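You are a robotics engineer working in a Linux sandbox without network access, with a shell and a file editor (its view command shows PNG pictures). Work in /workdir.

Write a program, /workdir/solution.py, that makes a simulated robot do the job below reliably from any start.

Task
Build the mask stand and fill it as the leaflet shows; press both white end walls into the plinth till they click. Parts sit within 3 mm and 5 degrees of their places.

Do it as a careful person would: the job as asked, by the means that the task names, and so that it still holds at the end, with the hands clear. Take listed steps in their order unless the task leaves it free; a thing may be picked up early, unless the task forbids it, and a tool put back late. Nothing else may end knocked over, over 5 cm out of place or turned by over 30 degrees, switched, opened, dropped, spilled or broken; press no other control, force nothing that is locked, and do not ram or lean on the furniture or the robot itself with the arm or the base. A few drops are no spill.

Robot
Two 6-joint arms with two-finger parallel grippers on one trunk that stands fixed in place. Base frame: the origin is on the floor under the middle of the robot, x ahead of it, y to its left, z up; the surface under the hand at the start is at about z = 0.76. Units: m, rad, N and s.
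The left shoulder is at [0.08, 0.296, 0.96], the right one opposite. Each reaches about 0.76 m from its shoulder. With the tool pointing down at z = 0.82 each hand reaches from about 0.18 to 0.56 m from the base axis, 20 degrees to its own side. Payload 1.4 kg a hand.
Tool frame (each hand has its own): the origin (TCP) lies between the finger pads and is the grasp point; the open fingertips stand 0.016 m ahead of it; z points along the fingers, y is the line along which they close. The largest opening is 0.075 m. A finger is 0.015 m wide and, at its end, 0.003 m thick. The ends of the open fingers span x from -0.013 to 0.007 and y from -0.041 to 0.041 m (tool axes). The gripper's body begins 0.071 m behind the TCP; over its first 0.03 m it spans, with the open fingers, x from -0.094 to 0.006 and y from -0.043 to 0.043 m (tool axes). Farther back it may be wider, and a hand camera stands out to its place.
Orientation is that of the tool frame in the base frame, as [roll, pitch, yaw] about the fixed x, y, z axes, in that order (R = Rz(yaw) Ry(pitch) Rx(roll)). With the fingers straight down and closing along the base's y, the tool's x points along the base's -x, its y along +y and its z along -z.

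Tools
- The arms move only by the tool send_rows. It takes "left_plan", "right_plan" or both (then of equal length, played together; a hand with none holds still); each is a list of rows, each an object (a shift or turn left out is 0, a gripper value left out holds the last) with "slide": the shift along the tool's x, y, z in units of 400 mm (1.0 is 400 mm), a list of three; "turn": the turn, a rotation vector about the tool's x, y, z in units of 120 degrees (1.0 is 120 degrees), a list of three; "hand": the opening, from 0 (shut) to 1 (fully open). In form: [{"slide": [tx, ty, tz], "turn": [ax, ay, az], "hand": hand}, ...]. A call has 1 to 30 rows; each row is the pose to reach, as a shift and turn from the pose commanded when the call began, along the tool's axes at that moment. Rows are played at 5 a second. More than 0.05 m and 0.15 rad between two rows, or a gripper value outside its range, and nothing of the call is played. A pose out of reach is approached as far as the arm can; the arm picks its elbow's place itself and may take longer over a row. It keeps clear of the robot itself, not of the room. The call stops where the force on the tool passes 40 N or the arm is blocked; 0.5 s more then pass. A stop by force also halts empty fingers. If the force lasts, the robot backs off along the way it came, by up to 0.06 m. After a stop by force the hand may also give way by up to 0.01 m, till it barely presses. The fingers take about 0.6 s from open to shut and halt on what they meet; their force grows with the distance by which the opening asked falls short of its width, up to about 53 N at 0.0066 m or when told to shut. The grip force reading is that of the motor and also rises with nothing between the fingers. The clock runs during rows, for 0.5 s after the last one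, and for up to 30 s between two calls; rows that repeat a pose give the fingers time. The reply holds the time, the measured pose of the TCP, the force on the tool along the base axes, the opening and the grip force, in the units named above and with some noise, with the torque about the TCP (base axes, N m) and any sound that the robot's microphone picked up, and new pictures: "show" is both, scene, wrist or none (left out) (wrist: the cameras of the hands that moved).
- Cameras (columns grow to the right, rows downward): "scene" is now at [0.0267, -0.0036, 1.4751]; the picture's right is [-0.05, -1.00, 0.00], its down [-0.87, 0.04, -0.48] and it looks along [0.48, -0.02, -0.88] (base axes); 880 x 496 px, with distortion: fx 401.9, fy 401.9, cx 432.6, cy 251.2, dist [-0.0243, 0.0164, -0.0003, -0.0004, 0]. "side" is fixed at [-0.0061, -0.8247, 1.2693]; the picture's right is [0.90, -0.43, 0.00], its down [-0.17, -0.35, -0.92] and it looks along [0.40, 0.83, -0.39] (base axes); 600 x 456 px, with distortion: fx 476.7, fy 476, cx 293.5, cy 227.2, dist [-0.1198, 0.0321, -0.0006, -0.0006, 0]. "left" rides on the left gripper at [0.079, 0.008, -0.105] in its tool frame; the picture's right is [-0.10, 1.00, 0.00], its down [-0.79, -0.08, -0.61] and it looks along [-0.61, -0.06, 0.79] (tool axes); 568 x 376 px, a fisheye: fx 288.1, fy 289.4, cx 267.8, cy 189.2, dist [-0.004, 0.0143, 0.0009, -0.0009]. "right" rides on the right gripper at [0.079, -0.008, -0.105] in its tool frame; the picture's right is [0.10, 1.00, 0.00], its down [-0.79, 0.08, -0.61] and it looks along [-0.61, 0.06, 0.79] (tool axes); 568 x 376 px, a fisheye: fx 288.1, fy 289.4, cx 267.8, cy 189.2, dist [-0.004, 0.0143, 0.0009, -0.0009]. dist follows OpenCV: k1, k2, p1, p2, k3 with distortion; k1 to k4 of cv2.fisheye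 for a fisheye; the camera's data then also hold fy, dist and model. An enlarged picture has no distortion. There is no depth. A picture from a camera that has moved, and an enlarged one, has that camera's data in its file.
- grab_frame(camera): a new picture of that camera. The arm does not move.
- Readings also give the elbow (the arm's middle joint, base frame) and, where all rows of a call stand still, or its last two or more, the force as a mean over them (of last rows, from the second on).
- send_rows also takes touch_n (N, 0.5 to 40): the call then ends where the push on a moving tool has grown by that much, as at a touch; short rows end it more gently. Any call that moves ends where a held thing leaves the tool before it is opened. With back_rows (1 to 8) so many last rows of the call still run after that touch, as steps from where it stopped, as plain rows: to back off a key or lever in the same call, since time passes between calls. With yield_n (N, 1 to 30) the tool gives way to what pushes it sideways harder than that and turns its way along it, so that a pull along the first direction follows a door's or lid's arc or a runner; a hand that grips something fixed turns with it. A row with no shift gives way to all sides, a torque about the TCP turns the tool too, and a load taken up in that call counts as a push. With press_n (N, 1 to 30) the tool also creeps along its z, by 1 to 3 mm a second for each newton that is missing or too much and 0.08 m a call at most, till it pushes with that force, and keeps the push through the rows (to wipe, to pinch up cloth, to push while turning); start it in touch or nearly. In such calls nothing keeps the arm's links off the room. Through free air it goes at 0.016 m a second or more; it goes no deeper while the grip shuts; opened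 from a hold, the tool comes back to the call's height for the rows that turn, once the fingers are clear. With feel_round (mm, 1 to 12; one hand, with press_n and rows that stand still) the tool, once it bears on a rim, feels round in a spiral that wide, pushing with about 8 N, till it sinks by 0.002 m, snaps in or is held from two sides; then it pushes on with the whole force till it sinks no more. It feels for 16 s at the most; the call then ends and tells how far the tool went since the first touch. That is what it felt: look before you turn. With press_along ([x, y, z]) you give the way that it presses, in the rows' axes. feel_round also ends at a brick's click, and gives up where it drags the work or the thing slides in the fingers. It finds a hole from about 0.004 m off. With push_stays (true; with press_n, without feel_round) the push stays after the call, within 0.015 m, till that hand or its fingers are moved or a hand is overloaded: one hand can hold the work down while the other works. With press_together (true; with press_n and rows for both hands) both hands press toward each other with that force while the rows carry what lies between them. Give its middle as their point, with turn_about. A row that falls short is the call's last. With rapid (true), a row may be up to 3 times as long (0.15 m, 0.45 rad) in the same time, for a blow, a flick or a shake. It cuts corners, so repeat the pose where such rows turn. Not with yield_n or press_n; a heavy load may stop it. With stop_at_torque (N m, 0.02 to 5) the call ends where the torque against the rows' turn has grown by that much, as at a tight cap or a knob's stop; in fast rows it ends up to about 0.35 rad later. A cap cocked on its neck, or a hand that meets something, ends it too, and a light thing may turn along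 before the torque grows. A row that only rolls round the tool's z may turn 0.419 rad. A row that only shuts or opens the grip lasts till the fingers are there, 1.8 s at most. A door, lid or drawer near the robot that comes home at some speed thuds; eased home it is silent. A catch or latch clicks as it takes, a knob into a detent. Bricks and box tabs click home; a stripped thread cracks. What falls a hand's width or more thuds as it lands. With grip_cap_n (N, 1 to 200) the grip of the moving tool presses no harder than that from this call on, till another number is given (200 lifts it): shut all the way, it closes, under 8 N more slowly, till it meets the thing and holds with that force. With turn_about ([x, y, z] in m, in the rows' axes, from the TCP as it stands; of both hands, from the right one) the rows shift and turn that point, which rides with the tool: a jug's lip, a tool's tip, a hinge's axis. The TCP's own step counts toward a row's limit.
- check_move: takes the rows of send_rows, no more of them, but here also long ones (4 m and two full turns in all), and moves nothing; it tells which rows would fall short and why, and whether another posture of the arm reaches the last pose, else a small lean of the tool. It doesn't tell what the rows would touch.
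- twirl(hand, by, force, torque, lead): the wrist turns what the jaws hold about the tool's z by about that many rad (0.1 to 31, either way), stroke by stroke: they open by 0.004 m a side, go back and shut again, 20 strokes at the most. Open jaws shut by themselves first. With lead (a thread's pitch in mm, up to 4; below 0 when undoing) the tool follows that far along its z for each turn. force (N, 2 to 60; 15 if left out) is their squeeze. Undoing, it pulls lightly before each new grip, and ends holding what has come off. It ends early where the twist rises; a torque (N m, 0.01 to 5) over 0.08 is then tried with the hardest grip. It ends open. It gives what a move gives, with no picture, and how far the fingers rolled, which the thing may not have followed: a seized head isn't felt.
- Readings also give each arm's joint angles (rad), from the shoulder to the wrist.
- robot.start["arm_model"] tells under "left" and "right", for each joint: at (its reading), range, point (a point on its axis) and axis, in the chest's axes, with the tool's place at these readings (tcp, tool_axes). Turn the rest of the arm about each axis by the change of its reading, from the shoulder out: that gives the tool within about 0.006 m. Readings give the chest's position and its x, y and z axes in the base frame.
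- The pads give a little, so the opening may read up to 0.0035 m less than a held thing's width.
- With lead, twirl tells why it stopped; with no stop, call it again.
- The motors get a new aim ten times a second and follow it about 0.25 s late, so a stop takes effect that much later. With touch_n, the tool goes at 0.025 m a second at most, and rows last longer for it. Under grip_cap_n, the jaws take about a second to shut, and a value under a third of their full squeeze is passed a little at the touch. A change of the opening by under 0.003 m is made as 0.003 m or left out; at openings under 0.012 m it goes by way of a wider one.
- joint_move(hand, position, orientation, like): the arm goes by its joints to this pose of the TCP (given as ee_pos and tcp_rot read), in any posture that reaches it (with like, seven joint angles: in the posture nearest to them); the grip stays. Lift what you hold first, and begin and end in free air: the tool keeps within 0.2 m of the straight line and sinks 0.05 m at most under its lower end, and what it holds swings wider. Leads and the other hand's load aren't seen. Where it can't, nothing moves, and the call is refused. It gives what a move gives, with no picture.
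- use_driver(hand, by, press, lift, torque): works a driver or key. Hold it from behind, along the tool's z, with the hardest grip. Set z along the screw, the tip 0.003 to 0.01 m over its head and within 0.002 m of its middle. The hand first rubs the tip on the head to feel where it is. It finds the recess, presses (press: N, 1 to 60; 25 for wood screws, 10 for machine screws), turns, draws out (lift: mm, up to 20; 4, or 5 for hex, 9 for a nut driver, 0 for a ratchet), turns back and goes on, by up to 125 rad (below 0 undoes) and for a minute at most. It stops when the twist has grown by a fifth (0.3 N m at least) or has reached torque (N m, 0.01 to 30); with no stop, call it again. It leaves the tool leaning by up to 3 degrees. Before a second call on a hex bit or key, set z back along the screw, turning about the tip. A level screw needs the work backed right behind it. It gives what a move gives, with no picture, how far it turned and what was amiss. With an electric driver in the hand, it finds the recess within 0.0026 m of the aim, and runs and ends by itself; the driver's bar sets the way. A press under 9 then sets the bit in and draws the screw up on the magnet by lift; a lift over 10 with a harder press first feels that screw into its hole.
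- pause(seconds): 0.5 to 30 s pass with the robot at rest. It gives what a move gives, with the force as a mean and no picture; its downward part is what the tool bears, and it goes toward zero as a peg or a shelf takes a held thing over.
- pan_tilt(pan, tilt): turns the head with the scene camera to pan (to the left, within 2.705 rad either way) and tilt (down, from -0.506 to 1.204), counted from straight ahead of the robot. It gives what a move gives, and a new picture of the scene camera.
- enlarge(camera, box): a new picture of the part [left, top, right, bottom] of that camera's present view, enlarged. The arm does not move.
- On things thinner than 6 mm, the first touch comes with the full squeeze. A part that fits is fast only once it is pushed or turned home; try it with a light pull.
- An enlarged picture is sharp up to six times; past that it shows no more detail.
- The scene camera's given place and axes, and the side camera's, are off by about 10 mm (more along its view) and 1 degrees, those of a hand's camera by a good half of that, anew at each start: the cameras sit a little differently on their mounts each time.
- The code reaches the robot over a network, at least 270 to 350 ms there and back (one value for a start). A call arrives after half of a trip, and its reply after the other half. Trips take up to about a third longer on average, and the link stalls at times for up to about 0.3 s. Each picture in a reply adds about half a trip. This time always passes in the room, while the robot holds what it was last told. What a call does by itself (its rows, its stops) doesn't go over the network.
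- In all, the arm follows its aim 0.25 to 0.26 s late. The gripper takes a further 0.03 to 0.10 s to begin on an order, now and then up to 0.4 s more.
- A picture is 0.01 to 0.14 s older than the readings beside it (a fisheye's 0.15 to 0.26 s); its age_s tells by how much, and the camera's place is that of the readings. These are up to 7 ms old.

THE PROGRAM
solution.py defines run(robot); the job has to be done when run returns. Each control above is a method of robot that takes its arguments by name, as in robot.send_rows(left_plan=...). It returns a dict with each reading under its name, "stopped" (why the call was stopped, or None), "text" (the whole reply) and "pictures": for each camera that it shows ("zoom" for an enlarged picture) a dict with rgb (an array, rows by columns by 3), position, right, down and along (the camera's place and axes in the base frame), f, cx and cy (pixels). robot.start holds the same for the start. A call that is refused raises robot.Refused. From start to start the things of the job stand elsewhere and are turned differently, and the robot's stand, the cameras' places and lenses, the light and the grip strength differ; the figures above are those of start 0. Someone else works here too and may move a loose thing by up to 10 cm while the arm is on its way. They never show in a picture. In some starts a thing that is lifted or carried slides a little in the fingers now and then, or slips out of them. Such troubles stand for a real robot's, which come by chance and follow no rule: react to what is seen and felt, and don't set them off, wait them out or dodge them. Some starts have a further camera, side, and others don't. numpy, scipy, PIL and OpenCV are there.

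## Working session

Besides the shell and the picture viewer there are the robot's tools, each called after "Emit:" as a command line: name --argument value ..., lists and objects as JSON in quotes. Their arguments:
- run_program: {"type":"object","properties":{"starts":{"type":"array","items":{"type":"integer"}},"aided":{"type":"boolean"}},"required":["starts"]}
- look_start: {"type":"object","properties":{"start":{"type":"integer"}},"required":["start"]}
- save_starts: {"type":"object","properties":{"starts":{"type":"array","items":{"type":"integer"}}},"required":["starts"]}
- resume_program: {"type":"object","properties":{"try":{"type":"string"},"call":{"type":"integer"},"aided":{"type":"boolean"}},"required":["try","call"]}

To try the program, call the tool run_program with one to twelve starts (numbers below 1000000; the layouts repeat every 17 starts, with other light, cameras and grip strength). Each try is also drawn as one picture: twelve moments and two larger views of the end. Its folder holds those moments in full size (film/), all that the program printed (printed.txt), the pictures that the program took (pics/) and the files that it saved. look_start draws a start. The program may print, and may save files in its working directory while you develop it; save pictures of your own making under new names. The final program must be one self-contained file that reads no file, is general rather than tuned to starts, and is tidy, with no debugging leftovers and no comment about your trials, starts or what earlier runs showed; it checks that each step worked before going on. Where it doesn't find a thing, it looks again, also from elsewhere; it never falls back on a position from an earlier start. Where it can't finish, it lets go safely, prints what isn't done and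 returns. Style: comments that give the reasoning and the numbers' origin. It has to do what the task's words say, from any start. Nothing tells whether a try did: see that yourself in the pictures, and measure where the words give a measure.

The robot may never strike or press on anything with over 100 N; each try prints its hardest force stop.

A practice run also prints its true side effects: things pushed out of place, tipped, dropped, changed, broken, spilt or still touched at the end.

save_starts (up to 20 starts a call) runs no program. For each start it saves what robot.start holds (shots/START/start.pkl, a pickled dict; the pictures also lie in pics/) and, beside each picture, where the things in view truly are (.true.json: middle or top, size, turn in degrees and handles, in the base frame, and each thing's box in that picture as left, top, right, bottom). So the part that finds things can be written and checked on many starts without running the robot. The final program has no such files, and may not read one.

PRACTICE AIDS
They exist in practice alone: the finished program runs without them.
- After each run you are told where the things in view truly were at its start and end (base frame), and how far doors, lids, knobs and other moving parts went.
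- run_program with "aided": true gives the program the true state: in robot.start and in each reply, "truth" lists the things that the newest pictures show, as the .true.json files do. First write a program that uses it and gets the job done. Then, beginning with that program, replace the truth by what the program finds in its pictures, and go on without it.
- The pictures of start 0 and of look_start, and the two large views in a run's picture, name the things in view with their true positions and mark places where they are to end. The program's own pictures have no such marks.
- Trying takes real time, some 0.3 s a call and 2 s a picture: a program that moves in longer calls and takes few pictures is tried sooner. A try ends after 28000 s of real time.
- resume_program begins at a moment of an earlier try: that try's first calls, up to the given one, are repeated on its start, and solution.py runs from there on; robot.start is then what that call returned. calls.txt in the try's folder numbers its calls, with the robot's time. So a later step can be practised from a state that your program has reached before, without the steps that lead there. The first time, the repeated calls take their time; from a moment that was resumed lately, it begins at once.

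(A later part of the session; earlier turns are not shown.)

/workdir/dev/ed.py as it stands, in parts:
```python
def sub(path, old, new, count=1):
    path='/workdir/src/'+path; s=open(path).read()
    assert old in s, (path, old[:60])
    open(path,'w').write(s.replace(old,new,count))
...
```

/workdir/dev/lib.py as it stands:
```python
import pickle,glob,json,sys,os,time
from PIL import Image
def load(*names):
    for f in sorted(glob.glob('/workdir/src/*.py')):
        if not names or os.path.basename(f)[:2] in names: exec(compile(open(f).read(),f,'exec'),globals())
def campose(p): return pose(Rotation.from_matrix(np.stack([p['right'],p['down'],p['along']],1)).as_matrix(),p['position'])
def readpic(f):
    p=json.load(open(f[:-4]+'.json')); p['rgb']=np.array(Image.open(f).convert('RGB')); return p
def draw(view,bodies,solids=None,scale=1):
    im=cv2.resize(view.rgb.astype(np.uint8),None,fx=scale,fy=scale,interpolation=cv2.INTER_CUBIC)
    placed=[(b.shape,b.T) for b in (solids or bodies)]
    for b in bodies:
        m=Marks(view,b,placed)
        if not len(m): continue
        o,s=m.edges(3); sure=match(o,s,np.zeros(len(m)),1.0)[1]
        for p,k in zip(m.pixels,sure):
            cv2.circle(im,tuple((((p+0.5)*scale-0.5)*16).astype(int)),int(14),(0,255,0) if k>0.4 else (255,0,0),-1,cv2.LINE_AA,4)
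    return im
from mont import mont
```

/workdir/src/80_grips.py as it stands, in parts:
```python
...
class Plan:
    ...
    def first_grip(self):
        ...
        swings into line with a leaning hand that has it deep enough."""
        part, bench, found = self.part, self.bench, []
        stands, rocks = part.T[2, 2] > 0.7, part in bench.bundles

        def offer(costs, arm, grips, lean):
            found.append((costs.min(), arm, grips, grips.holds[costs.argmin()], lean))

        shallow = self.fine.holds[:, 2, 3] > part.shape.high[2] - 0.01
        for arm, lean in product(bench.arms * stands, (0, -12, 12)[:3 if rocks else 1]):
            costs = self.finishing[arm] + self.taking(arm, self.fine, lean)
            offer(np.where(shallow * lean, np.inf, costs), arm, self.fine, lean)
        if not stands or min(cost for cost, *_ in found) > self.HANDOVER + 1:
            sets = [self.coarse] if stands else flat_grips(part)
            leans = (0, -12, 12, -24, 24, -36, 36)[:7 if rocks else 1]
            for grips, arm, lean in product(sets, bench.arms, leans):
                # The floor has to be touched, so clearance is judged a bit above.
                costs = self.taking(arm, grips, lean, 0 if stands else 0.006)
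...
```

```bash
cd /workdir; cat src/70_bench.py src/85_survey.py; cat dev/shim.py dev/t12.py
```

```text
# --------------------------------------------------------------- the bench

class Part(Body):
    """A thing on the table. A part of the stand has a place in the plinth's
    frame, and may go in either way round. It clears the stand at `entry`
    above that place, and meets its close fit at `mouth` (millimetres)."""

    click_force = None  # what it took to click a wall home
    pops = 0            # how many pops had been heard when it was last pressed
    presses = 0         # how often it has been pressed since the last of them
    origin = None       # where it was taken from

    def __init__(self, name, shape, place=None, entry=0, either_way=False, mouth=None):
        super().__init__(name, shape)
        self.place, self.either_way = place, either_way
        self.entry, self.mouth = entry * MM, (mouth or entry) * MM

    def note_press(self, click_force, pops):
        """A wall that has clicked is done with till the next pop."""
        self.presses = 3 if click_force else self.presses + 1
        self.click_force, self.pops = click_force or self.click_force, pops

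    @property
    def corners(self):
        ends = np.array(np.meshgrid(*self.shape.bounds.T)).reshape(3, -1).T
        return apply(self.T, ends)


def upright(T, z):
    """The pose stood up straight at a height, facing the same way."""
    return at(*T[:2, 3], z) @ spin(Z, heading(T[:3, 1]) - 90 * DEG)


class Bench:
    """What is known of the things on the table, and the means to look."""

    HAND_BOX = [120, 0, 420, 200]  # the fingers and all that lies ahead of them
    WIDE_BOX = [70, 0, 470, 265]

    def __init__(self, robot):
        self.robot = Listener(robot)
        self.arms = self.left, self.right = [Arm(self.robot, side)
                                             for side in ("left", "right")]
        self.rng = np.random.default_rng(0)
        self.lens = robot.start["pictures"]["scene"]
        self.head = Body("scene camera", T=camera_pose(self.lens))
        self.board, self.blocks = Part("board", BOARD), Part("blocks", BLOCKS)
        self.leaflet = Part("leaflet", LEAFLET)
        self.plinth = Part("plinth", PLINTH)
        self.blocks.carrier, self.blocks.local = self.board, at()
        top = PLINTH_TOP * MM
        self.walls = [Part(f"{side} wall", WALL,
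                           at(0, y * MM, SLOT_FLOOR * MM) @ spin(Z, 90 * DEG), 14, True)
                      for side, y in (("left", SLOT_Y), ("right", -SLOT_Y))]
        # The middle grooves begin at the floor of the rail's notch.
        self.panels = [Part(f"{colour} panel", PANELS[colour], at(x * MM, 0, top), 116,
                            mouth=116 if x else 106)
                       for colour, x in (("blue", GROOVE_X), ("orange", 0),
                                         ("green", -GROOVE_X))]
        self.bundles = [Part(f"{colour} bundle", BUNDLES[colour], at(x * MM, 0, top),
                             entry, True)
                        for colour, x, entry in (("yellow", -GROOVE_X / 2, 62),
                                                 ("blue", GROOVE_X / 2, 116))]
        self.rail = Part("header rail", RAIL, at(z=117 * MM), 21, True, 11)
        self.parts = self.walls + self.panels + self.bundles + [self.rail]

    @property
    def things(self):
        every = [self.board, self.blocks, self.plinth, self.leaflet] + self.parts
        return [thing for thing in every if thing.T is not None]

    def other(self, arm):
        return self.left if arm is self.right else self.right

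    def holder(self, part):
        return next((arm for arm in self.arms if arm.load is part), None)

    def on_plinth(self, part):
        """Whether a part's middle is over the plinth."""
        middle = apply(inverse(self.plinth.T) @ part.T, part.shape.middle)
        return (abs(middle[:2]) < PLINTH.high[:2]).all()

    def obstacles(self, arm, but=(), parked=False):
        """All that an arm has to keep clear of; the other arm as well, unless
        that is going to be parked."""
        sets = [Boxes.riding(thing.T, thing.shape.hull) for thing in self.things
                if thing is not arm.load and thing not in but]
        # The table and the robot's mast; and whatever is piled up beside the
        # board, taken to be 160 mm high on its left and 40 mm on its right.
        sets.append(Boxes.riding(at(), corners_of(
            [(TABLE_EDGE / MM, 1500, -1500, 1500, 700, TABLE_Z / MM),
             (-60, 90, -70, 70, 0, 1600)])))
        if self.board.T is not None:
            sets.append(Boxes.riding(self.board.T, corners_of(
                [(-250, 500, 430, 900, -10, 150), (100, 500, -900, -370, -10, 20)])))
        other = self.other(arm)
        if not parked:
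            sets.append(other.boxes(other.hand, other.opening))
        return Boxes.join(sets)

    def travel(self, arm, goal, opening=None):
        """Take the hand to a pose by a clear way."""
        if arm.adrift:
            arm.regain()
        arm.leftover = np.zeros(6)
        route = Route(arm, goal, self.obstacles(arm), max(arm.opening, opening or 0))
        arm.follow(route.rows(0.03 if arm.load else 0.045), opening=opening)

    def park(self, arm):
        """Put the arm out of the way and out of the scene camera's view."""
        side = 1 if arm is self.left else -1
        home = (at(0.27, side * 0.47, 1.1 if arm.load else 1.03) @ spin(Z, side * 35 * DEG)
                @ spin(Y, -15 * DEG) @ DOWN)
        if apart(arm.hand, home)[0] > 0.05:
            self.travel(arm, home)

    def hand_view(self, arm, box=HAND_BOX):
        reply = self.robot.call("enlarge", camera=arm.side, box=box)
        arm.camera.T = arm.hand @ arm.mount
        view = View(reply["pictures"]["zoom"], arm.camera)
        other = self.other(arm)
        view.blockers = Boxes.join([
            Boxes.riding(arm.hand, np.vstack([finger_boxes(arm.opening), HAND_BODY])),
            other.boxes(other.hand, other.opening)])
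        return view

    def head_view(self, points=None, margin=12):
        """The scene camera's picture, enlarged to fit some points if given."""
        lens = self.lens
        size = np.array(lens["rgb"].shape[1::-1])
        middle = half = size / 2
        if points is not None:
            local = apply(inverse(self.head.T), points)
            rays = local[:, :2] / local[:, 2:]
            rays *= 1 + lens["dist"][0] * np.sum(rays ** 2, 1, keepdims=True)
            pixels = lens["f"] * rays + [lens["cx"], lens["cy"]]
            span = np.ptp(pixels, axis=0) + 2 * margin
            half = size * np.clip(max(span / size), 1 / 6, 1) / 2
            middle = np.clip((pixels.max(0) + pixels.min(0)) / 2, half, size - half)
        box = np.r_[middle - half, middle + half].round().astype(int).tolist()
        reply = self.robot.call("enlarge", camera="scene", box=box)
        view = View(reply["pictures"]["zoom"], self.head)
        view.blockers = Boxes.join([a.boxes(a.hand, a.opening) for a in self.arms])
        return view

    def board_view(self):
        """The board with a rim round it, a wide one on the far side."""
        return self.head_view(apply(self.board.T, [
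            (x, y, z) for x, z in ((-0.19, 0), (0.3, 0.1)) for y in (-0.38, 0.38)]))

    def stand_view(self, part):
        return self.head_view(np.vstack([part.corners, self.plinth.corners]))

    def aim_head(self, view, doubt):
        """Fit the scene camera, which may be off by 10 mm and a degree, and
        with it all known things; these stay on the level they rest on."""
        free = [t for t in self.things if not t.carrier]
        for doubt, tries in ((doubt, 200), (0.2, 30)):
            priors = [self.prior(thing, 7 * doubt) for thing in free]
            fit = Fit([view], self.things, self.things, free + [self.head],
                      priors + [Prior(self.head, self.head.T, 10 * doubt, doubt)], tries)
        return fit

    def calibrate_mount(self, arm, view):
        """Find where the camera sits on the hand, from the open fingers."""
        camera = Body("camera", T=arm.mount)
        fingers = Body("fingers", FINGERS, np.eye(4))
        view.camera, blockers, view.blockers = camera, view.blockers, None
        fit = Fit([view], [fingers], [], [camera],
                  [Prior(camera, arm.mount, (4, 4, 6), 0.6)], tries=200)
        view.camera, view.blockers = arm.camera, blockers
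        if fit.support()[1] < 0.6:
            return False
        arm.mount = camera.T
        return True

    def locate_hand(self, arm, view):
        """Fit the hand's camera to the things whose poses are known."""
        known = [thing for thing in self.things if thing is not arm.load]
        guess, best = arm.camera.T, (-1, 0, None)
        mm, deg = arm.calibration.doubt(arm.q)
        for attempt, widen in enumerate((1.3, 3, 2, 2)):
            arm.camera.T = guess if attempt < 2 else best[2]
            Fit([view], known, self.things, [arm.camera],
                [Prior(arm.camera, arm.camera.T, widen * mm, widen * deg)],
                200 if attempt or deg > 1 else 40)
            fit = Fit([view], known, self.things, [arm.camera],
                      [Prior(arm.camera, arm.camera.T, 2, 0.5)], 16)
            count, share = fit.support()
            if share > best[0] + 0.03 * attempt:
                best = share, count, arm.camera.T
            # True fits find three quarters of their edges or more.
            if best[0] > 0.72 or count < 80:
                break
        share, count, arm.camera.T = best
        return share > 0.4 and count > 80

    def prior(self, thing, loose=1):
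        """Where a thing should be now, given where it was last seen."""
        T, slide = thing.T, 2 * loose
        if thing.carrier is self.plinth:
            return Prior(thing, thing.local, 1, 0.7, anchor=self.plinth)
        if thing in (self.plinth, self.board):
            return Prior(thing, upright(T, BOARD_Z), (slide, slide, 0.1), (0.03, 0.03, 1))
        for floor in (BOARD_Z, TABLE_Z, BOARD_Z + PLINTH_TOP * MM):
            if T[2, 2] > 0.997 and abs(T[2, 3] - floor) < 4 * MM:
                return Prior(thing, upright(T, floor), (slide, slide, 0.3), (0.2, 0.8, 1))
        return Prior(thing, T, slide, 1.5)

    def load_prior(self, arm, loose, slide):
        """The pads fix a held part's plane; within that plane it can slide."""
        across = abs(arm.grip[:3, 1]) > 0.7
        return Prior(arm.load, inverse(arm.camera.T) @ arm.load.T,
                     np.where(across, 0.7 * loose, slide),
                     np.where(across, slide, 0.5 * loose), anchor=arm.camera)

    def follow_load(self, arm, views, loose):
        """Look for the held part ever further from where it was in the
        fingers. A farther find has to match clearly better."""
        held = arm.camera.T @ inverse(arm.grip @ arm.mount)
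        best = -1, held
        for slide in (2, 5, 10, 10):
            arm.load.T = held if slide < 10 else best[1]
            share = Fit(views, [arm.load], self.things, [arm.load],
                        [self.load_prior(arm, loose, slide)], 15 * slide).support()[1]
            if share > best[0] + 0.05:
                best = share, arm.load.T
        arm.load.T = best[1]

    def look(self, arm, focus=(), overhead=None, loose=1):
        """Look with the hand's camera, and with the scene camera at the
        points given; update the hand, its load and the things in focus."""
        views = [self.hand_view(arm)]
        if not self.locate_hand(arm, views[0]):
            arm.camera.T = arm.hand @ arm.mount
        free = [arm.camera] + list(focus)
        priors = [Prior(arm.camera, arm.camera.T, 2, 0.5)]
        priors += [self.prior(thing) for thing in focus]
        if overhead is not None:
            views.append(self.head_view(overhead))
            free.append(self.head)
            priors.append(Prior(self.head, self.head.T, 0.5, 0.05))
        if arm.load:
            self.follow_load(arm, views, loose)
            free.append(arm.load)
            priors.append(self.load_prior(arm, 1, 2))
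        fit = Fit(views, self.things, self.things, free, priors)
        arm.saw_hand_at(arm.camera.T @ inverse(arm.mount))
        if arm.load:
            arm.grip = inverse(arm.load.T) @ arm.hand
        return fit


# ---------------------------------------------------------------- surveying

def identify(bench, thing, view):
    """Search one view for a thing. Its pose is set, or left None."""
    thing.T = None
    board, is_part = bench.board, thing in bench.parts
    rolls = [0, 90 * DEG] if is_part else [LEAFLET_LEAN * (thing is bench.leaflet)]
    near = ((bench.plinth, 0.06) if thing is board
            else None if board.T is None else (board, 0.2 if is_part else 0.3))
    search = Search(view, thing, bench.things, board)
    bodies = [view.camera, bench.plinth, thing]
    before = best = [body.T for body in bodies]
    highest = 0
    for guess in search.candidates(rolls, near, bench.rng):
        set_poses(bodies, before[:2] + [guess])
        if thing is board:
            fit = bench.aim_head(view, 1)
        else:
            riders = [t for t in bench.things if thing in (t, t.carrier)]
            fit = Fit([view], riders, bench.things, [thing], [bench.prior(thing)])
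        (count, share), (odds, hue) = fit.support(), search.judge(thing.T)
        print("cand", thing.name, count, "%.2f %.0f %.2f" % (share, odds, hue), thing.T[:3, 3] / MM)
        # Real finds reach at least a third more than these limits.
        if (count > 45 and share > (0.6 if is_part else 0.45) and hue > 0.3
                and odds > 28 and odds * share * hue > highest):
            highest, best = odds * share * hue, [body.T for body in bodies]
    set_poses(bodies, best)
    return highest > 0


def look_at(bench, arm, target):
    """Hold the open hand well above all parts, its camera on a point."""
    bearing = heading(target - arm.chain.shoulder)
    hands = np.array([at(*target) @ spin(Z, bearing + yaw * DEG) @ spin(Y, -tilt * DEG)
                      @ DOWN @ at(0.045, 0, -0.23)
                      for yaw in (0, -25, 25) for tilt in (20, 30, 10, 40, 0)])
    bench.park(bench.other(arm))
    costs = awkwardness(arm, hands, arm.WIDEST, bench.obstacles(arm), 15 * MM)
    if costs.min() == np.inf:
        raise Trouble(f"the {arm.side} hand can't look there")
    bench.travel(arm, hands[np.argmin(costs + 0.02 * np.arange(len(hands)))], arm.WIDEST)


def find_board(bench):
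    """Find the plinth, the board under it and the leaflet behind them; turn
    the head if they are not in view."""
    for aim in (None, (0, 1.0), (0.4, 0.9), (-0.4, 0.9), (0, 0.7)):
        if aim:
            reply = bench.robot.call("pan_tilt", pan=aim[0], tilt=aim[1])
            bench.lens = reply["pictures"]["scene"]
            bench.head.T = camera_pose(bench.lens)
        view = bench.head_view()
        if identify(bench, bench.plinth, view) and identify(bench, bench.board, view):
            identify(bench, bench.leaflet, view)
            return
    raise Trouble("the plinth and its board are not to be seen")


def get_ready(bench):
    """Find everything, and learn how cameras and arms sit in the room."""
    for arm in bench.arms:
        bench.park(arm)
    find_board(bench)
    view = bench.board_view()
    bench.aim_head(view, 0.3)
    for part in bench.panels + bench.walls + bench.bundles + [bench.rail]:
        identify(bench, part, view)
    bench.aim_head(view, 0.2)
    for arm, side in zip(bench.arms, (1, -1)):
        for y in (0.06, 0.14, 0):
            look_at(bench, arm, apply(bench.plinth.T, [0, side * y, 0]))
            if bench.calibrate_mount(arm, bench.hand_view(arm)):
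                break
        bench.look(arm, [bench.plinth])


def drop_stale(bench, view):
    """Follow the loose things that have shifted, and forget those that are
    gone. What is mostly hidden tells nothing."""
    for thing in [bench.plinth] + bench.parts:
        if thing.T is None or thing.carrier or bench.holder(thing):
            continue
        seen = [t for t in bench.things if thing in (t, t.carrier)]
        for prior in (Prior(thing, thing.T, 0.01, 0.01), bench.prior(thing, 2)):
            count, share = Fit([view], seen, bench.things, [thing], [prior]).support()
            if share > 0.6 or count < 30:
                break
        else:
            print("stale", thing.name, count, share)
            thing.T = None


def survey(bench):
    """Bring all poses up to date. What the scene camera can't find is looked
    for with the hands' cameras, along both sides of the board."""
    for arm in bench.arms:
        bench.park(arm)
    view = bench.board_view()
    drop_stale(bench, view)

    def search(view):
        for thing in [bench.plinth] + bench.parts:
            if thing.local is None:
                identify(bench, thing, view)
        return all(thing.local is not None for thing in [bench.plinth] + bench.parts)

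    if search(view):
        return
    for x, y in ((0, -0.3), (0.17, -0.1), (0.17, 0.1), (0.05, 0.28), (-0.1, 0.05), (-0.15, -0.2)):
        arm = bench.left if y > 0 else bench.right
        if arm.load:
            continue
        with suppress(Trouble):
            look_at(bench, arm, apply(bench.board.T, [x, y, 0]))
            bench.look(arm)
            if search(bench.hand_view(arm, bench.WIDE_BOX)):
                return
"""Development harness: recorder, checkpoints, overlays."""
import sys; sys.path.insert(0,'/workdir/dev')
import lib; lib.load()
from lib import *
import layouts
np.set_printoptions(precision=2,suppress=True,linewidth=200)
class Rec:
    def __init__(s,robot,n=0): s._r=robot; s.start=robot.start; s.Refused=robot.Refused; s.n=n; s.last=robot.start; s.truth=None
    def __getattr__(s,name):
        if name.startswith('_'): raise AttributeError(name)
        def f(**kw):
            s.n+=1; r=getattr(s._r,name)(**kw); s.last=r if 'time' in r else s.last
            if r.get('truth'): s.truth=r['truth']
            for l in r['text'].split('\n'):
                if any(w in l.lower() for w in('sound','click','thud','stopped','slid','heard')): print(f'  [{s.n}] {l[:200]}')
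            return r
        return f
class P(pickle.Pickler):
    def persistent_id(s,o): return 'robot' if isinstance(o,Rec) else None
def save(bench,name):
    with open(f'cp_{name}.pkl','wb') as f: P(f).dump((bench,bench.robot.controls.n))
    print('checkpoint',name,'call',bench.robot.controls.n)
def restore(path,rec):
    class U(pickle.Unpickler):
        def persistent_load(s,i): return rec
    b,n=U(open(path,'rb')).load()
    if rec is not None: rec.n=n
    for t in [b.board,b.blocks,b.plinth,b.leaflet]+b.parts:
        w=t.name.split(); t.shape={'board':BOARD,'blocks':BLOCKS,'plinth':PLINTH,'leaflet':LEAFLET,'wall':WALL,'rail':RAIL,'panel':PANELS.get(w[0]),'bundle':BUNDLES.get(w[0])}[w[-1]]
    return b
def fmt(g): return '[%s | %s]'%(' '.join('%.1f'%x for x in g[:3]/MM),' '.join('%.1f'%x for x in g[3:]/DEG))
def overlay(fit,name):
    ims=[]
    for v in dict.fromkeys(m.view for m in fit.marks):
        im=np.ascontiguousarray(v.rgb.astype(np.uint8))
        for m,s in zip(fit.marks,fit.sure):
            if m.view is v:
                for p,k in zip(m.pixels,s): cv2.circle(im,tuple((p*16).astype(int)),13,(0,255,0) if k>.4 else (255,0,0),-1,cv2.LINE_AA,4)
        ims.append(im)
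    if ims:
        h=max(i.shape[0] for i in ims); Image.fromarray(np.hstack([np.pad(i,((0,h-i.shape[0]),(0,0),(0,0))) for i in ims])).save(name+'.jpg',quality=88)
_look=Bench.look
def look(self,arm,*a,**k):
    before=arm.hand; g0=arm.grip; t=time.process_time(); fit=_look(self,arm,*a,**k); n=self.robot.controls.n
    overlay(fit,'o%03d'%n)
    sup=' '.join('%s:%d/%.2f'%(b.name.replace(' ','')[:7],*fit.support(b)) for b in fit.free if b.shape is not None)
    extra=''
    if arm.load and fit.H is not None:
        i=6*fit.free.index(arm.load); extra=' grip'+fmt(gap(g0,arm.grip))+' sd'+fmt(np.sqrt(np.diag(np.linalg.inv(fit.H)))[i:i+6])
    print(f'  [{n}] look {arm.side[0]} d{fmt(gap(before,arm.hand))} all:%d/%.2f'%fit.support(),sup,extra,'%.1fs'%(time.process_time()-t))
    return fit
Bench.look=look
def from_truth(b,start):
    L=layouts.layout(start%17)
    b.board.T=L['board']; b.blocks.local=np.eye(4); b.plinth.T=L['plinth']; b.walls[0].T=L['wall 1']; b.walls[1].T=L['wall 2']; b.rail.T=L['rail']
    for p in b.panels+b.bundles: p.T=L[p.name]
    b.leaflet.T=L['board']@at(.235,0,-.0105)@spin(Y,LEAFLET_LEAN)
def start_no(): return int(os.getcwd().split('start')[-1].split('_')[0])
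def boot(robot):
    robot=Rec(robot); b=Bench(robot); from_truth(b,start_no()); b.leaflet.T=None
    for a in b.arms: b.park(a)
    v=b.head_view(apply(b.board.T,[[-.16,-.36,0],[-.16,.36,0],[.3,.4,.1],[.3,-.4,0]]))
    Fit([v],b.things,b.things,[b.head],[Prior(b.head,b.head.T,10,1)],200); f=Fit([v],b.things,b.things,[b.head],[Prior(b.head,b.head.T,2,.3)],50); overlay(f,'head')
    for a,y in ((b.left,.08),(b.right,-.1)):
        H=shifted(b.plinth.T@spin(Y,-25*DEG)@DOWN,[-.08,y,.19]); b.travel(a,H,.075)
        v=b.hand_view(a); m=a.mount; print('mount',b.calibrate_mount(a,v),fmt(gap(m,a.mount)))
        b.look(a,[b.plinth])
        if a is b.left: b.park(a)
    return b
def brief(n=3000):
    """keep the console short; everything goes to log.txt"""
    import builtins; f=open('log.txt','w'); real=builtins.print
    def p(*a,**k):
        real(*a,file=f,flush=True)
        if a and str(a[0]).startswith(('#','Not ')): real(*[str(x)[:90] for x in a])
    builtins.print=p
def begin(robot):
    """fresh boot, or the checkpoint named in dev/resume.txt when resumed"""
    brief()
    if robot.start['time']==0: return boot(robot)
    return restore('/workdir/runs/'+open('/workdir/dev/resume.txt').read().strip(),Rec(robot))
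def full(robot):
    """the real run(), logged; a resumed try goes on from the checkpoint in dev/resume.txt"""
    brief(); rec=Rec(robot); real=lib.survey; t0=time.time()
    def survey(b):
        save(b,'%03d'%rec.n); print('== t=%.0f'%rec.last['time'],[p.name for p in b.parts if not p.carrier][:1]); real(b)
    lib.survey=survey
    if robot.start['time']>0:
        b=restore('/workdir/runs/'+open('/workdir/dev/resume.txt').read().strip(),rec); b.panels[1].mouth=.106; lib.Bench.__init__=lambda s,r:s.__dict__.update(b.__dict__); lib.get_ready=lambda b:None
    try: lib.run(rec)
    finally: print('# end t=%.0f real=%.0f calls=%d'%(rec.last['time'],time.time()-t0,rec.n))
from shim import *
def mk(i):
    class R: 
        start=pickle.load(open(f'/workdir/shots/{i}/start.pkl','rb')); Refused=Exception
    b=Bench(R()); from_truth(b,i); return b
def desc(G,p):
    z=G[:3,2]
    if abs(G[0,1])<.7: return 'flat%s y%.0f sl%.0f'%('Y' if abs(G[1,1])>.7 else 'Z',G[1,3]/MM,np.degrees(np.arccos(abs(z[0]))))
    return 'y%.0f d%.0f sl%.0f'%(G[1,3]/MM,(p.shape.high[2]-G[2,3])/MM,np.degrees(np.arctan2(z[1],-z[2])))
def one(i):
    b=mk(i); out=[]; t=time.time(); cost=[]; lib.print=lambda *a:cost.append(a[-1])
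    for p in b.parts:
        g=b.plinth.T@p.place
        if p.T[2,2]<.9 and p in b.bundles: out.append('lying')
        else:
          try:
            pl=Plan(b,p); arm,grips,hold,lean=pl.first_grip(); s=arm.side[0]+cost[-1]
            for _ in range(2):
                if grips.width==pl.fine.width and pl.placing(arm,hold[None]).min()<np.inf: break
                s+=' '+desc(hold,p)+(' lean%d'%lean if lean else '')
                arm.grip,arm.width=hold,grips.width; hold,M=pl.meeting(arm); arm=b.other(arm); grips=pl.fine; lean=0; s+=' > '+arm.side[0]+' '+desc(hold,p)
            out.append(s)
          except Trouble as e: out.append(str(e)[:14])
        p.T=g
    return '%d '%i+' | '.join(out)+' %.0fs'%(time.time()-t)
if __name__=='__main__':
    from multiprocessing import Pool
    print('\n'.join(Pool(4).map(one,map(int,sys.argv[1:]),1)))
```

```bash
cd /workdir/dev; python3 - <<'E'
from ed import *
sub('80_grips.py','product(bench.arms * stands, ','product(bench.arms if stands else [], ')
E
cat ed.py; time OMP_NUM_THREADS=1 python3 t12.py $(seq 0 16)
```

```text
def sub(path, old, new, count=1):
    path='/workdir/src/'+path; s=open(path).read()
    assert old in s, (path, old[:60])
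    open(path,'w').write(s.replace(old,new,count))
def between(path,a,b,new):
    path='/workdir/src/'+path; s=open(path).read(); i=s.index(a); j=s.index(b,i) if b else len(s)
    open(path,'w').write(s[:i]+new+s[j:])
0 r1.0 | r0.8 | l1.2 | l1.1 | l1.3 | l1.5 | lying | r1.0 6s
1 r1.0 | r0.8 | l1.5 | l1.3 | l1.3 | l1.6 | l2.5 | r1.7 6s
2 r1.6 | r0.9 | l1.5 | l1.4 | l1.3 | r2.6 | l2.7 | r1.3 5s
3 r1.3 | r0.9 | l1.4 | l1.2 | l1.3 | l1.7 | l2.4 | l4.9 flatY y112 sl30 > r y0 d12 sl-20 27s
4 r2.0 | r1.0 | l3.2 | l1.6 | l1.4 | l6.6 y-35 d22 sl40 lean-12 > r y45 d4 sl-40 | r6.3 y70 d22 sl-60 lean12 > l y0 d-1 sl50 | l1.5 107s
5 r1.0 | r0.8 | l1.5 | l1.3 | l1.3 | l1.6 | lying | r1.1 5s
6 r1.2 | r0.9 | l1.9 | l1.4 | l1.3 | l2.0 | l6.6 y0 d22 sl-60 lean-12 > r y-45 d-1 sl40 | r1.8 58s
7 r1.0 | r0.8 | l1.2 | l1.1 | l1.3 | r1.5 | l2.1 | r1.0 6s
8 r1.0 | r0.9 | l2.8 | l1.5 | l1.4 | l2.2 | r3.6 | r7.0 flatY y112 sl30 > l y15 d12 sl-30 78s
9 r1.0 | r0.9 | l3.5 | l2.2 | r1.6 | r5.6 y35 d12 sl-40 lean12 > l y-30 d4 sl40 | r3.7 | r1.4 115s
10 r1.0 | r0.9 | l2.9 | l1.5 | l1.4 | l1.8 | l4.5 | r1.2 53s
11 r1.2 | r0.9 | l4.3 | l3.5 | l1.9 | the hands can' | l9.0 y0 d12 sl-40 lean-24 > r y-45 d-1 sl50 | r5.9 flatY y-112 sl50 > l y15 d12 sl-40 97s
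12 r1.0 | r0.8 | l1.4 | l1.3 | l1.3 | lying | l2.4 | r5.1 flatY y112 sl30 > l y0 d12 sl-20 26s
13 r1.1 | r0.8 | l1.1 | l1.1 | l1.2 | l1.4 | lying | r1.1 5s
14 r1.0 | r0.8 | l1.2 | l1.1 | l1.3 | l1.5 | l2.2 | r1.0 6s
15 l1.6 | r1.0 | l2.5 | l1.6 | l1.4 | lying | l8.8 y-70 d22 sl20 lean-24 > r y15 d4 sl-60 | r1.8 29s
16 l1.0 | r0.9 | l1.1 | l1.1 | l1.2 | l1.4 | lying | r4.4 flatZ y-28 sl0 > l y15 d12 sl0 22s
real	3m12.629s
user	5m6.524s
sys	0m41.769s
```

```bash
cd /workdir; cat src/40_vision.py src/55_search.py
```

```text
# ----------------------------------------------------- fitting to pictures

class Body:
    """A thing or a camera with a pose T in the room. It may ride on another."""

    def __init__(self, name, shape=None, T=None):
        self.name, self.shape = name, shape
        self.carrier, self.local = None, T

    @property
    def T(self):
        if self.carrier is None or self.local is None:
            return self.local
        return None if self.carrier.T is None else self.carrier.T @ self.local

    @T.setter
    def T(self, T):
        alone = self.carrier is None or T is None
        self.local = T if alone else inverse(self.carrier.T) @ T

    def ride_on(self, carrier):
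        T, self.carrier = self.T, carrier
        self.T = T

    def mover(self, free):
        """The free body that this one moves with, if any."""
        return self if self in free else self.carrier if self.carrier in free else None


def set_poses(bodies, poses):
    """Carriers first, so that their riders end up where they are told."""
    for body, T in sorted(zip(bodies, poses), key=lambda pair: bool(pair[0].carrier)):
        body.T = T


def camera_pose(picture):
    axes = np.stack([picture[k] for k in ("right", "down", "along")], 1)
    return pose(Rotation.from_matrix(axes).as_matrix(), picture["position"])


class View:
    """An enlarged (so undistorted) picture and the camera that took it."""

    def __init__(self, picture, camera):
        self.camera = camera
        self.f = picture["f"]
        # cx and cy count from the picture's corner, arrays from pixel centres.
        self.centre = np.array([picture["cx"], picture["cy"]]) - 0.5
        self.rgb = np.asarray(picture["rgb"], np.float32)
        self.size = np.array(self.rgb.shape[1::-1])
        smooth = cv2.GaussianBlur(self.rgb, (0, 0), 1.0)
        self.slopes = [cv2.Sobel(smooth, -1, *d, scale=1 / 8)
                       for d in ((1, 0), (0, 1))]
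        # Most of a picture is plain, so the median slope is its grain.
        self.grain = np.median(np.linalg.norm(self.slopes[0], axis=2)) + 0.1
        self.blockers = None  # Boxes of the robot's parts that are in the way

    def project(self, points):
        local = apply(inverse(self.camera.T), points)
        depth = np.maximum(local[..., 2:], 1e-3)
        return self.f * local[..., :2] / depth + self.centre, local[..., 2]

    def holds(self, pixels, border=3):
        return ((pixels > border) & (pixels < self.size - 1 - border)).all(-1)

    def hidden(self, points, solids):
        eye = self.camera.T[:3, 3]
        hidden = np.zeros(len(points), bool)
        if self.blockers:
            hidden = self.blockers.crossed(points, eye) > 0
        for shape, T in solids:
            back = inverse(T)
            hidden[~hidden] = shape.hides(apply(back, points[~hidden]),
                                          apply(back, eye))
        return hidden


def read_pixels(image, pixels):
    grid = np.asarray(pixels, np.float32)
    flat = grid.reshape(-1, 2)
    spare = -len(flat) % 256  # remap takes maps under 32768 rows only
    flat = np.pad(flat, ((0, spare), (0, 0))).reshape(-1, 256, 2)
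    got = cv2.remap(image, flat, None, cv2.INTER_LINEAR,
                    borderMode=cv2.BORDER_REPLICATE)
    got = got.reshape(flat.shape[0] * 256, -1)[:grid.size // 2]
    return got.reshape(grid.shape[:-1] + image.shape[2:])


class Marks:
    """The points of one body's edges that one view should show."""

    PITCH = 6  # pixels between the points used

    def __init__(self, view, body, solids):
        self.view, self.body = view, body
        shape, T = body.shape, body.T
        eye = apply(inverse(T), view.camera.T[:3, 3])
        local, out, facing, rim = shape.outline(eye)
        points = apply(T, local)
        pixels, depth = view.project(points)
        run = view.project(apply(T, local + shape.along * shape.SPACING))[0]
        run -= pixels
        keep = (facing & (depth > 0.03) & view.holds(pixels)
                & (shape.rank < np.linalg.norm(run, axis=1) / self.PITCH))
        lifted = apply(T, shape.points[keep] + out[keep] * 0.2 * MM)
        keep[keep] = ~view.hidden(lifted, solids)
        self.index, self.rim = np.flatnonzero(keep), rim[keep]
        self.points, self.pixels = points[keep], pixels[keep]
        self.normals = unit(run[keep])[:, ::-1] * [1, -1]
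        # Pixels that each point moves across its edge for a metre's shift.
        off = (self.pixels - view.centre) / view.f
        slope = np.c_[self.normals, -np.sum(self.normals * off, 1)]
        self.gain = slope @ view.camera.T[:3, :3].T * view.f / depth[keep, None]

    def __len__(self):
        return len(self.points)

    def jacobian(self, free):
        J = np.zeros((len(self), 6 * len(free)))
        for body, sign in ((self.body.mover(free), 1), (self.view.camera, -1)):
            if body in free:
                k = 6 * free.index(body)
                arm = self.points - body.T[:3, 3]
                J[:, k:k + 6] += sign * np.c_[self.gain, np.cross(arm, self.gain)]
        return J

    def edges(self, reach, most=8):
        """Offsets and strengths (0 to 1) of the picture's edges that run
        past each point, within so many pixels."""
        steps = np.arange(-reach - 1, reach + 2)
        n = self.normals[:, None]
        across = np.zeros((len(self), len(steps), 3), np.float32)
        along = across.copy()
        for side in (-2, 0, 2):
            where = (self.pixels[:, None] + n * steps[:, None]
                     + side * n[..., ::-1] * [1, -1])
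            gx, gy = (read_pixels(s, where) for s in self.view.slopes)
            across += (gx * n[..., :1] + gy * n[..., 1:]) / 3
            along += (gx * n[..., 1:] - gy * n[..., :1]) / 3
        size = np.linalg.norm(across, axis=2)
        before, here, after = size[:, :-2], size[:, 1:-1], size[:, 2:]
        clear = (here - 2 * np.linalg.norm(along, axis=2)[:, 1:-1]
                 - 1.2 * self.view.grain)
        clear = np.maximum(clear, 0) * (here >= before) * (here > after)
        strength = clear / (clear + 2.0)
        curve = np.minimum(before - 2 * here + after, -1e-6)
        offset = steps[1:-1] + np.clip((before - after) / (2 * curve), -1, 1)
        best = np.argsort(-strength, 1)[:, :most]
        pad = ((0, 0), (0, most - best.shape[1]))
        return (np.pad(np.take_along_axis(offset, best, 1), pad),
                np.pad(np.take_along_axis(strength, best, 1), pad))


class Prior:
    """A body is expected at a pose, in the room or relative to an anchor,
    give or take so many millimetres and degrees along the pose's own axes."""

    def __init__(self, body, T, mm, deg, anchor=None):
        self.body, self.T, self.anchor = body, T, anchor
        self.spread = np.r_[np.ones(3) * mm * MM, np.ones(3) * deg * DEG]

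    def rows(self, free):
        wanted = self.T if self.anchor is None else self.anchor.T @ self.T
        scale = np.kron(np.eye(2), wanted[:3, :3].T) / self.spread[:, None]
        J = np.zeros((6, 6 * len(free)))
        if self.body in free:
            k = 6 * free.index(self.body)
            J[:, k:k + 6] = scale
        if self.anchor in free:
            k = 6 * free.index(self.anchor)
            lever = np.eye(6)
            lever[:3, 3:] = np.cross(wanted[:3, 3] - self.anchor.T[:3, 3],
                                     np.eye(3))
            J[:, k:k + 6] -= scale @ lever
        return J, scale @ gap(wanted, self.body.T)


EDGE_NOISE = 1.0  # pixels; neighbouring points err alike, so it is generous
STRAY = 0.25      # an edge this weak and right on the spot counts for half


def match(offsets, strengths, moved, blur):
    """For each point, where its edge lies and how sure that is."""
    near = strengths * np.exp(-0.5 * ((offsets - moved[..., None]) / blur) ** 2)
    total = near.sum(-1) + 1e-9
    return (near * offsets).sum(-1) / total, total / (total + STRAY)


def fit_once(marks, free, priors, reach, tries, rng):
    """One linearised fit. Edges are matched softly, first widely and then
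    narrowly, from several guesses at once; the best match is taken."""
    J = np.vstack([m.jacobian(free) for m in marks])
    P, miss = (np.concatenate(a) for a in zip(*(p.rows(free) for p in priors)))
    held, pull = P.T @ P, -P.T @ miss
    loose = np.linalg.inv(held)
    if reach is None:
        wander = np.sqrt(np.sum(J @ loose * J, 1))
        reach = int(np.clip(2.5 * np.percentile(wander, 80), 4, 60))
    offsets, strengths = (np.vstack(a) for a in
                          zip(*(m.edges(reach) for m in marks)))
    steps = rng.multivariate_normal(loose @ pull, loose, tries,
                                    method="cholesky")
    steps[0] = 0
    first = reach / (3 if tries == 1 else 5)
    for blur in np.geomspace(max(first, 1.2), 0.8, 10):
        aim, sure = match(offsets, strengths, steps @ J.T, blur)
        weight = sure / max(EDGE_NOISE, blur) ** 2
        H = (J.T * weight[:, None]) @ J + held
        steps = np.linalg.solve(H, ((weight * aim) @ J + pull)[..., None])[..., 0]
    sure = match(offsets, strengths, steps @ J.T, 1.0)[1]
    cost = np.sum((steps @ P.T + miss) ** 2, 1)
    best = np.argmax(sure.sum(1) - 1.5 * cost)
    set_poses(free, [nudged(body.T, step)
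                     for body, step in zip(free, steps[best].reshape(-1, 6))])
    return np.split(sure[best], np.cumsum([len(m) for m in marks])[:-1]), H[best]


class Fit:
    """Moves the free bodies till the edges of the seen ones match the views.
    All of the solids can hide edges."""

    def __init__(self, views, seen, solids, free, priors, tries=24):
        rng = np.random.default_rng(0)
        self.marks, self.sure, self.free, self.H = [], [], free, None
        rounds = [(None, tries), (6, 1), (3, 1)] if tries else [(4, 1), (3, 1)]
        for reach, count in rounds:
            placed = [(b.shape, b.T) for b in solids]
            marks = [Marks(v, b, placed) for v in views for b in seen
                     if b.mover(free) or v.camera in free]
            self.marks = [m for m in marks if len(m)]
            if not self.marks:
                self.sure = []
                return
            self.sure, self.H = fit_once(self.marks, free, priors, reach,
                                         count, rng)

    def support(self, body=None):
        """How many points should show, and which share found their edge."""
        sure = [s for m, s in zip(self.marks, self.sure) if body in (None, m.body)]
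        found = np.concatenate(sure + [[]]) > 0.4
        return len(found), found.sum() / max(len(found), 1)


# --------------------------------------------------------------- searching

# Colours are log(red / green), log(blue / green) and log(green) of a lit face,
# less those of the grey board; that takes out the camera's cast and exposure.
# Each thing has one for its broad faces and one for the rest.
WHITE = [(0.01, -0.02, 0.6)] * 2
TINTS = {"board": [(0, 0, 0)] * 2, "plinth": [(0.19, -0.38, 0.35)] * 2,
         "blue panel": [(-0.05, 0.42, -0.45)] * 2,
         "orange panel": [(0.49, -0.41, 0)] * 2,
         "green panel": [(-0.42, -0.22, 0.1)] * 2,
         "blue bundle": [(-0.16, 0.06, 0.5), (-0.03, -0.02, 0.5)],
         "yellow bundle": [(0.08, -0.48, 0.5), (0.03, -0.16, 0.55)]}


class Search:
    """Finds one thing anywhere in a view. Random resting poses are scored by
    the edges and colours that they explain and the known things don't, and
    the best are varied till they are close enough for a Fit."""

    BINS = 8  # directions of edges

    def __init__(self, view, thing, known, board):
        self.view, self.thing, self.shape = view, thing, thing.shape
        self.board = board.T
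        self.eye = view.camera.T[:3, 3]
        self.pixel = (TABLE_Z - self.eye[2]) / self.rays([view.size / 2])[0, 2] / view.f
        # The scene camera's error shows the more, the larger the thing is.
        self.blurs = (np.repeat([7, 5, 3.5, 2.2, 1.4], 2) * MM
                      * max(1, self.shape.size.max() / 0.3))
        self.weigh_colours([t for t in known if t is not board])
        self.weigh_edges(known)
        self.sample_shape()

    def rays(self, pixels):
        flat = (pixels - self.view.centre) / self.view.f
        return np.c_[flat, np.ones(len(flat))] @ self.view.camera.T[:3, :3].T

    def depth_of(self, sets):
        """How far the nearest of some boxes is at each pixel."""
        width, height = self.view.size // 4
        pixels = np.indices((width, height)).T.reshape(-1, 2) * 4 + 1.5
        share = Boxes.join(sets).crossed(self.eye + 2 * self.rays(pixels), self.eye)
        depth = np.where(share > 0, 2 * (1 - share), np.inf).reshape(height, width)
        return cv2.resize(depth, self.view.size, interpolation=cv2.INTER_NEAREST)

    def hue_fit(self, tint, slack=0.08):
        """Shade and glare wash a hue out, but hardly change it otherwise."""
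        strength, way = np.linalg.norm(tint[:2]), unit(np.add(tint[:2], 1e-6))
        miss = (self.colours[..., :2] - tint[:2]) @ np.c_[way, way[::-1] * [1, -1]]
        miss /= slack + strength * np.array([0.25, 0.08])
        return np.exp(-0.5 * np.sum(miss ** 2, 2) ** 2)

    def weigh_colours(self, solids):
        log = np.log(cv2.GaussianBlur(self.view.rgb, (0, 0), 1.2) + 4)
        self.colours = (log - log[..., 1:2] * [1, 0, 1])[..., [0, 2, 1]]
        self.depth = self.depth_of([self.view.blockers] + [
            Boxes.riding(t.T, t.shape.hull) for t in solids])
        self.taken = np.isfinite(self.depth)
        grey = (self.hue_fit((0, 0), 0.15) > 0.5) & ~self.taken
        if self.board is None:
            self.colours[..., 2] = 0
        else:
            on_board = self.depth_of([Boxes.riding(self.board, BOARD.hull)])
            grey &= np.isfinite(on_board)
            self.depth = np.minimum(self.depth, on_board)
        if grey.any():
            self.colours -= np.median(self.colours[grey], 0)
        if self.board is not None:
            self.taken |= (self.hue_fit((0, 0)) > 0.5) & (abs(self.colours[..., 2]) < 0.3)
        self.tints = np.array(TINTS.get(self.thing.name, WHITE))
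        self.hues = np.array([self.hue_fit(tint) for tint in self.tints])

    def weigh_edges(self, known):
        """For each blur and direction, the log odds that a pixel lies on a
        thing's edge: one is found there 8 times in 10, against the rate at
        which such edges lie about in that part of the picture."""
        gx, gy = self.view.slopes
        level = 8 * (1.2 + self.view.grain)
        found = cv2.Canny(np.int16(8 * gx), np.int16(8 * gy), level, 2 * level,
                          L2gradient=True)
        explained = np.zeros_like(found)
        for thing in known:
            marks = Marks(self.view, thing, [(t.shape, t.T) for t in known])
            for pixel, run in zip(marks.pixels, marks.normals[:, ::-1] * [5, -5]):
                cv2.line(explained, np.int32(pixel - run), np.int32(pixel + run), 1, 4)
        found[explained > 0] = 0
        doubled = np.arctan2(2 * np.sum(gx * gy, 2), np.sum(gx * gx - gy * gy, 2))
        odds = {blur: [] for blur in self.blurs}
        for k in range(self.BINS):
            along = abs(wrapped(doubled - 2 * np.pi * k / self.BINS)) < 5 / self.BINS
            far = self.pixel * cv2.distanceTransform(
                np.uint8(~along | (found == 0)), cv2.DIST_L2, 3)
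            for blur, maps in odds.items():
                hit = np.exp(-0.5 * np.minimum(far / blur, 9) ** 2)
                usual = np.clip(cv2.blur(hit, (61, 61)), 0.15, 0.8)
                maps.append(hit * np.log(0.8 / usual)
                            + (1 - hit) * (1 - explained) * np.log(0.3 / (1.1 - usual)))
        self.edge_odds = {blur: np.float32(maps) for blur, maps in odds.items()}

    def sample_shape(self):
        """About 110 points on the edges and 80 on the faces."""
        shape = self.shape
        self.stride = max(len(shape.rank) * shape.SPACING / 110, 8 * MM)
        self.edge = np.flatnonzero(shape.convex
                                   & (shape.rank < shape.SPACING / self.stride))
        areas = np.prod(shape.size) / shape.size
        axes = np.repeat([0, 1, 2], np.ceil(80 * areas / areas.sum()).astype(int))
        steps = np.arange(len(axes))
        self.normals = np.eye(3)[axes] * (-1) ** steps[:, None]
        even = np.outer(steps // 2, [0.8192, 0.671, 0.5497]) % 1 - 0.5
        self.spots = shape.size * np.where(self.normals, self.normals / 2, 0.9 * even)
        self.patch = min(2 * areas.sum() / len(axes), 500 * MM ** 2)
        self.kinds = np.minimum(axes, 1)

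    def poses(self, guesses):
        """Turns and middles for guesses of x, y, yaw, pitch and roll (about
        the thing's length). Each is let down till it rests."""
        R = Rotation.from_euler("ZXY", guesses[:, 2:]).as_matrix()
        middles = np.c_[guesses[:, :2], np.zeros(len(R))]
        points = self.edge_points(R, middles)
        floor = TABLE_Z
        if self.board is not None:
            local = apply(inverse(self.board), points)
            over = (abs(local[..., :2]) < BOARD.high[:2] - MM).all(2)
            floor = floor + over * BOARD_THICK * MM
        middles[:, 2] = (floor - points[..., 2]).max(1)
        return R, middles

    def edge_points(self, R, middles):
        local = self.shape.points[self.edge] - self.shape.middle
        return local @ R.transpose(0, 2, 1) + middles[:, None]

    def read(self, points):
        """The pixels of points, exact and whole, and whether they show."""
        pixels, depth = self.view.project(points)
        seen = self.view.holds(pixels)
        col, row = np.moveaxis(np.int32(pixels * seen[..., None] + 0.5), -1, 0)
        return pixels, row, col, seen & (depth < self.depth[row, col] + 4 * MM)

    def score(self, R, middles, blur):
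        """The log odds of each pose, where 10 mm of edge or 200 square
        millimetres of face count as one look; and the share of its faces that
        has the right colour."""
        shape, edge, turned = self.shape, self.edge, R.transpose(0, 2, 1)
        toward = unit(((self.eye - middles)[:, None] @ R)[:, 0])
        points = self.edge_points(R, middles)
        pixels, row, col, seen = self.read(points)
        run = self.view.project(points + MM * shape.along[edge] @ turned)[0] - pixels
        way = np.arctan2(run[..., 0], -run[..., 1]) * self.BINS / np.pi
        odds = self.edge_odds[blur][np.int32(way.round()) % self.BINS, row, col]
        a, b = toward @ shape.face_a[edge].T, toward @ shape.face_b[edge].T
        seen &= np.maximum(a, b) > 0.05
        # An edge between two visible faces of one colour often fails to show.
        odds = np.where(np.minimum(a, b) > 0.05, np.maximum(odds, -0.3), odds)
        length = np.sqrt(1.001 - (toward @ shape.along[edge].T) ** 2) * self.stride
        total = np.sum(odds * seen * length, 1) / (10 * MM)
        total[points[..., 0].min(1) < TABLE_EDGE] = -np.inf
        # Wood grain can pass for a part that lies flat, and few of them do.
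        total -= 15 * (R[:, 2, 2] < 0.8)
        _, row, col, seen = self.read(self.spots @ turned + middles[:, None])
        # A face that is turned from the ceiling's light is darker.
        dark = self.tints[self.kinds, 2] - self.colours[row, col, 2]
        fit = self.hues[self.kinds, row, col] * (dark > -0.45) * (
            dark < 1.05 - 0.7 * R[:, 2] @ self.normals.T)
        area = np.maximum(toward @ self.normals.T, 0) * self.patch * seen
        odds = fit * ~self.taken[row, col] - 0.7 * (1 - fit)
        return (total + np.sum(odds * area, 1) / (200 * MM ** 2),
                np.sum(fit * area, 1) / (area.sum(1) + 1e-9))

    def scores(self, guesses, blur):
        return np.concatenate([self.score(*self.poses(some), blur)[0] for some
                               in np.array_split(guesses, len(guesses) // 1000 + 1)])

    def first_guesses(self, rolls, near, rng, count=100000):
        """Put middles where the picture has the thing's colour; if `near`
        is given, no farther than so much from that thing's outline."""
        size = self.shape.size
        width = int(np.median(size) / self.pixel / 2) + 1
        chance = cv2.blur(self.hues[0] * ~self.taken, (width, width)).ravel().clip(1e-4)
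        picks = rng.choice(len(chance), count, p=chance / chance.sum())
        rays = self.rays(np.stack(np.divmod(picks, self.view.size[0])[::-1], 1))
        roll = rng.choice(rolls, count)
        drop = BOARD_Z + (size[2] * np.cos(roll) + size[0] * np.sin(roll)) / 2 - self.eye[2]
        middles = self.eye + rays * (drop / np.minimum(rays[:, 2], -0.01))[:, None]
        keep = (middles[:, 0] > TABLE_EDGE) & (np.linalg.norm(middles[:, :2], axis=1) < 1)
        if near:
            thing, far = near
            beyond = abs(apply(inverse(thing.T), middles)) - thing.shape.high
            keep &= beyond[:, :2].max(1) < far
        yaw = rng.uniform(-np.pi, np.pi, count)
        return np.c_[middles[:, :2], yaw, 0 * yaw, roll][keep][:20000]

    def candidates(self, rolls, near, rng):
        """The few best poses for a thing that rests at one of these rolls.
        With more than one, it may also be propped up askew."""
        rolls, tumbles = np.array(rolls), len(rolls) > 1
        guesses = self.first_guesses(rolls, near, rng)
        if not len(guesses):
            return []
        scores = self.scores(guesses, self.blurs[0])
        for blur, keep in zip(self.blurs, np.geomspace(300, 30, 10).astype(int)):
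            kept = guesses[np.argsort(-scores)[:keep]]
            spread = blur * np.array([1.3, 1.3, 2 / self.shape.size[1],
                                      8 * tumbles, 25 * tumbles])
            varied = kept[:, None] + rng.normal(0, spread, (len(kept), 20, 5))
            varied[:, 0] = kept
            # Some are laid flat again, and one has its top and foot swapped.
            flat = rolls[abs(kept[:, 4:] - rolls).argmin(1), None]
            varied[:, 1:8, 3], varied[:, 1:8, 4] = 0, flat
            varied[:, 8] = np.where(flat > 1, kept * [1, 1, 1, -1, -1]
                                    + [0, 0, np.pi, 0, np.pi], kept)
            tried = self.scores(varied.reshape(-1, 5), blur).reshape(len(kept), -1)
            tried -= 4 * (varied[..., 3] != 0)  # few things rest askew
            guesses, scores = varied[np.arange(len(kept)), tried.argmax(1)], tried.max(1)
        best = []
        for R, middle in zip(*self.poses(guesses[np.argsort(-scores)])):
            T = pose(R, middle) @ at(*-self.shape.middle)
            T = T @ HALF_TURN if T[0, 0] < 0 and T[2, 2] > 0.95 else T
            if not any(alike(T, other) for other in best):
                best.append(T)
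        return best[:4]

    def judge(self, T):
        T = T[None] @ at(*self.shape.middle)
        return [value[0] for value in self.score(T[:, :3, :3], T[:, :3, 3], self.blurs[-1])]


def alike(A, B):
    """Whether two poses are nearly the same, one maybe turned end for end."""
    return any((np.array(apart(A, C)) < (20 * MM, 15 * DEG)).all()
               for C in (B, B @ HALF_TURN))
```

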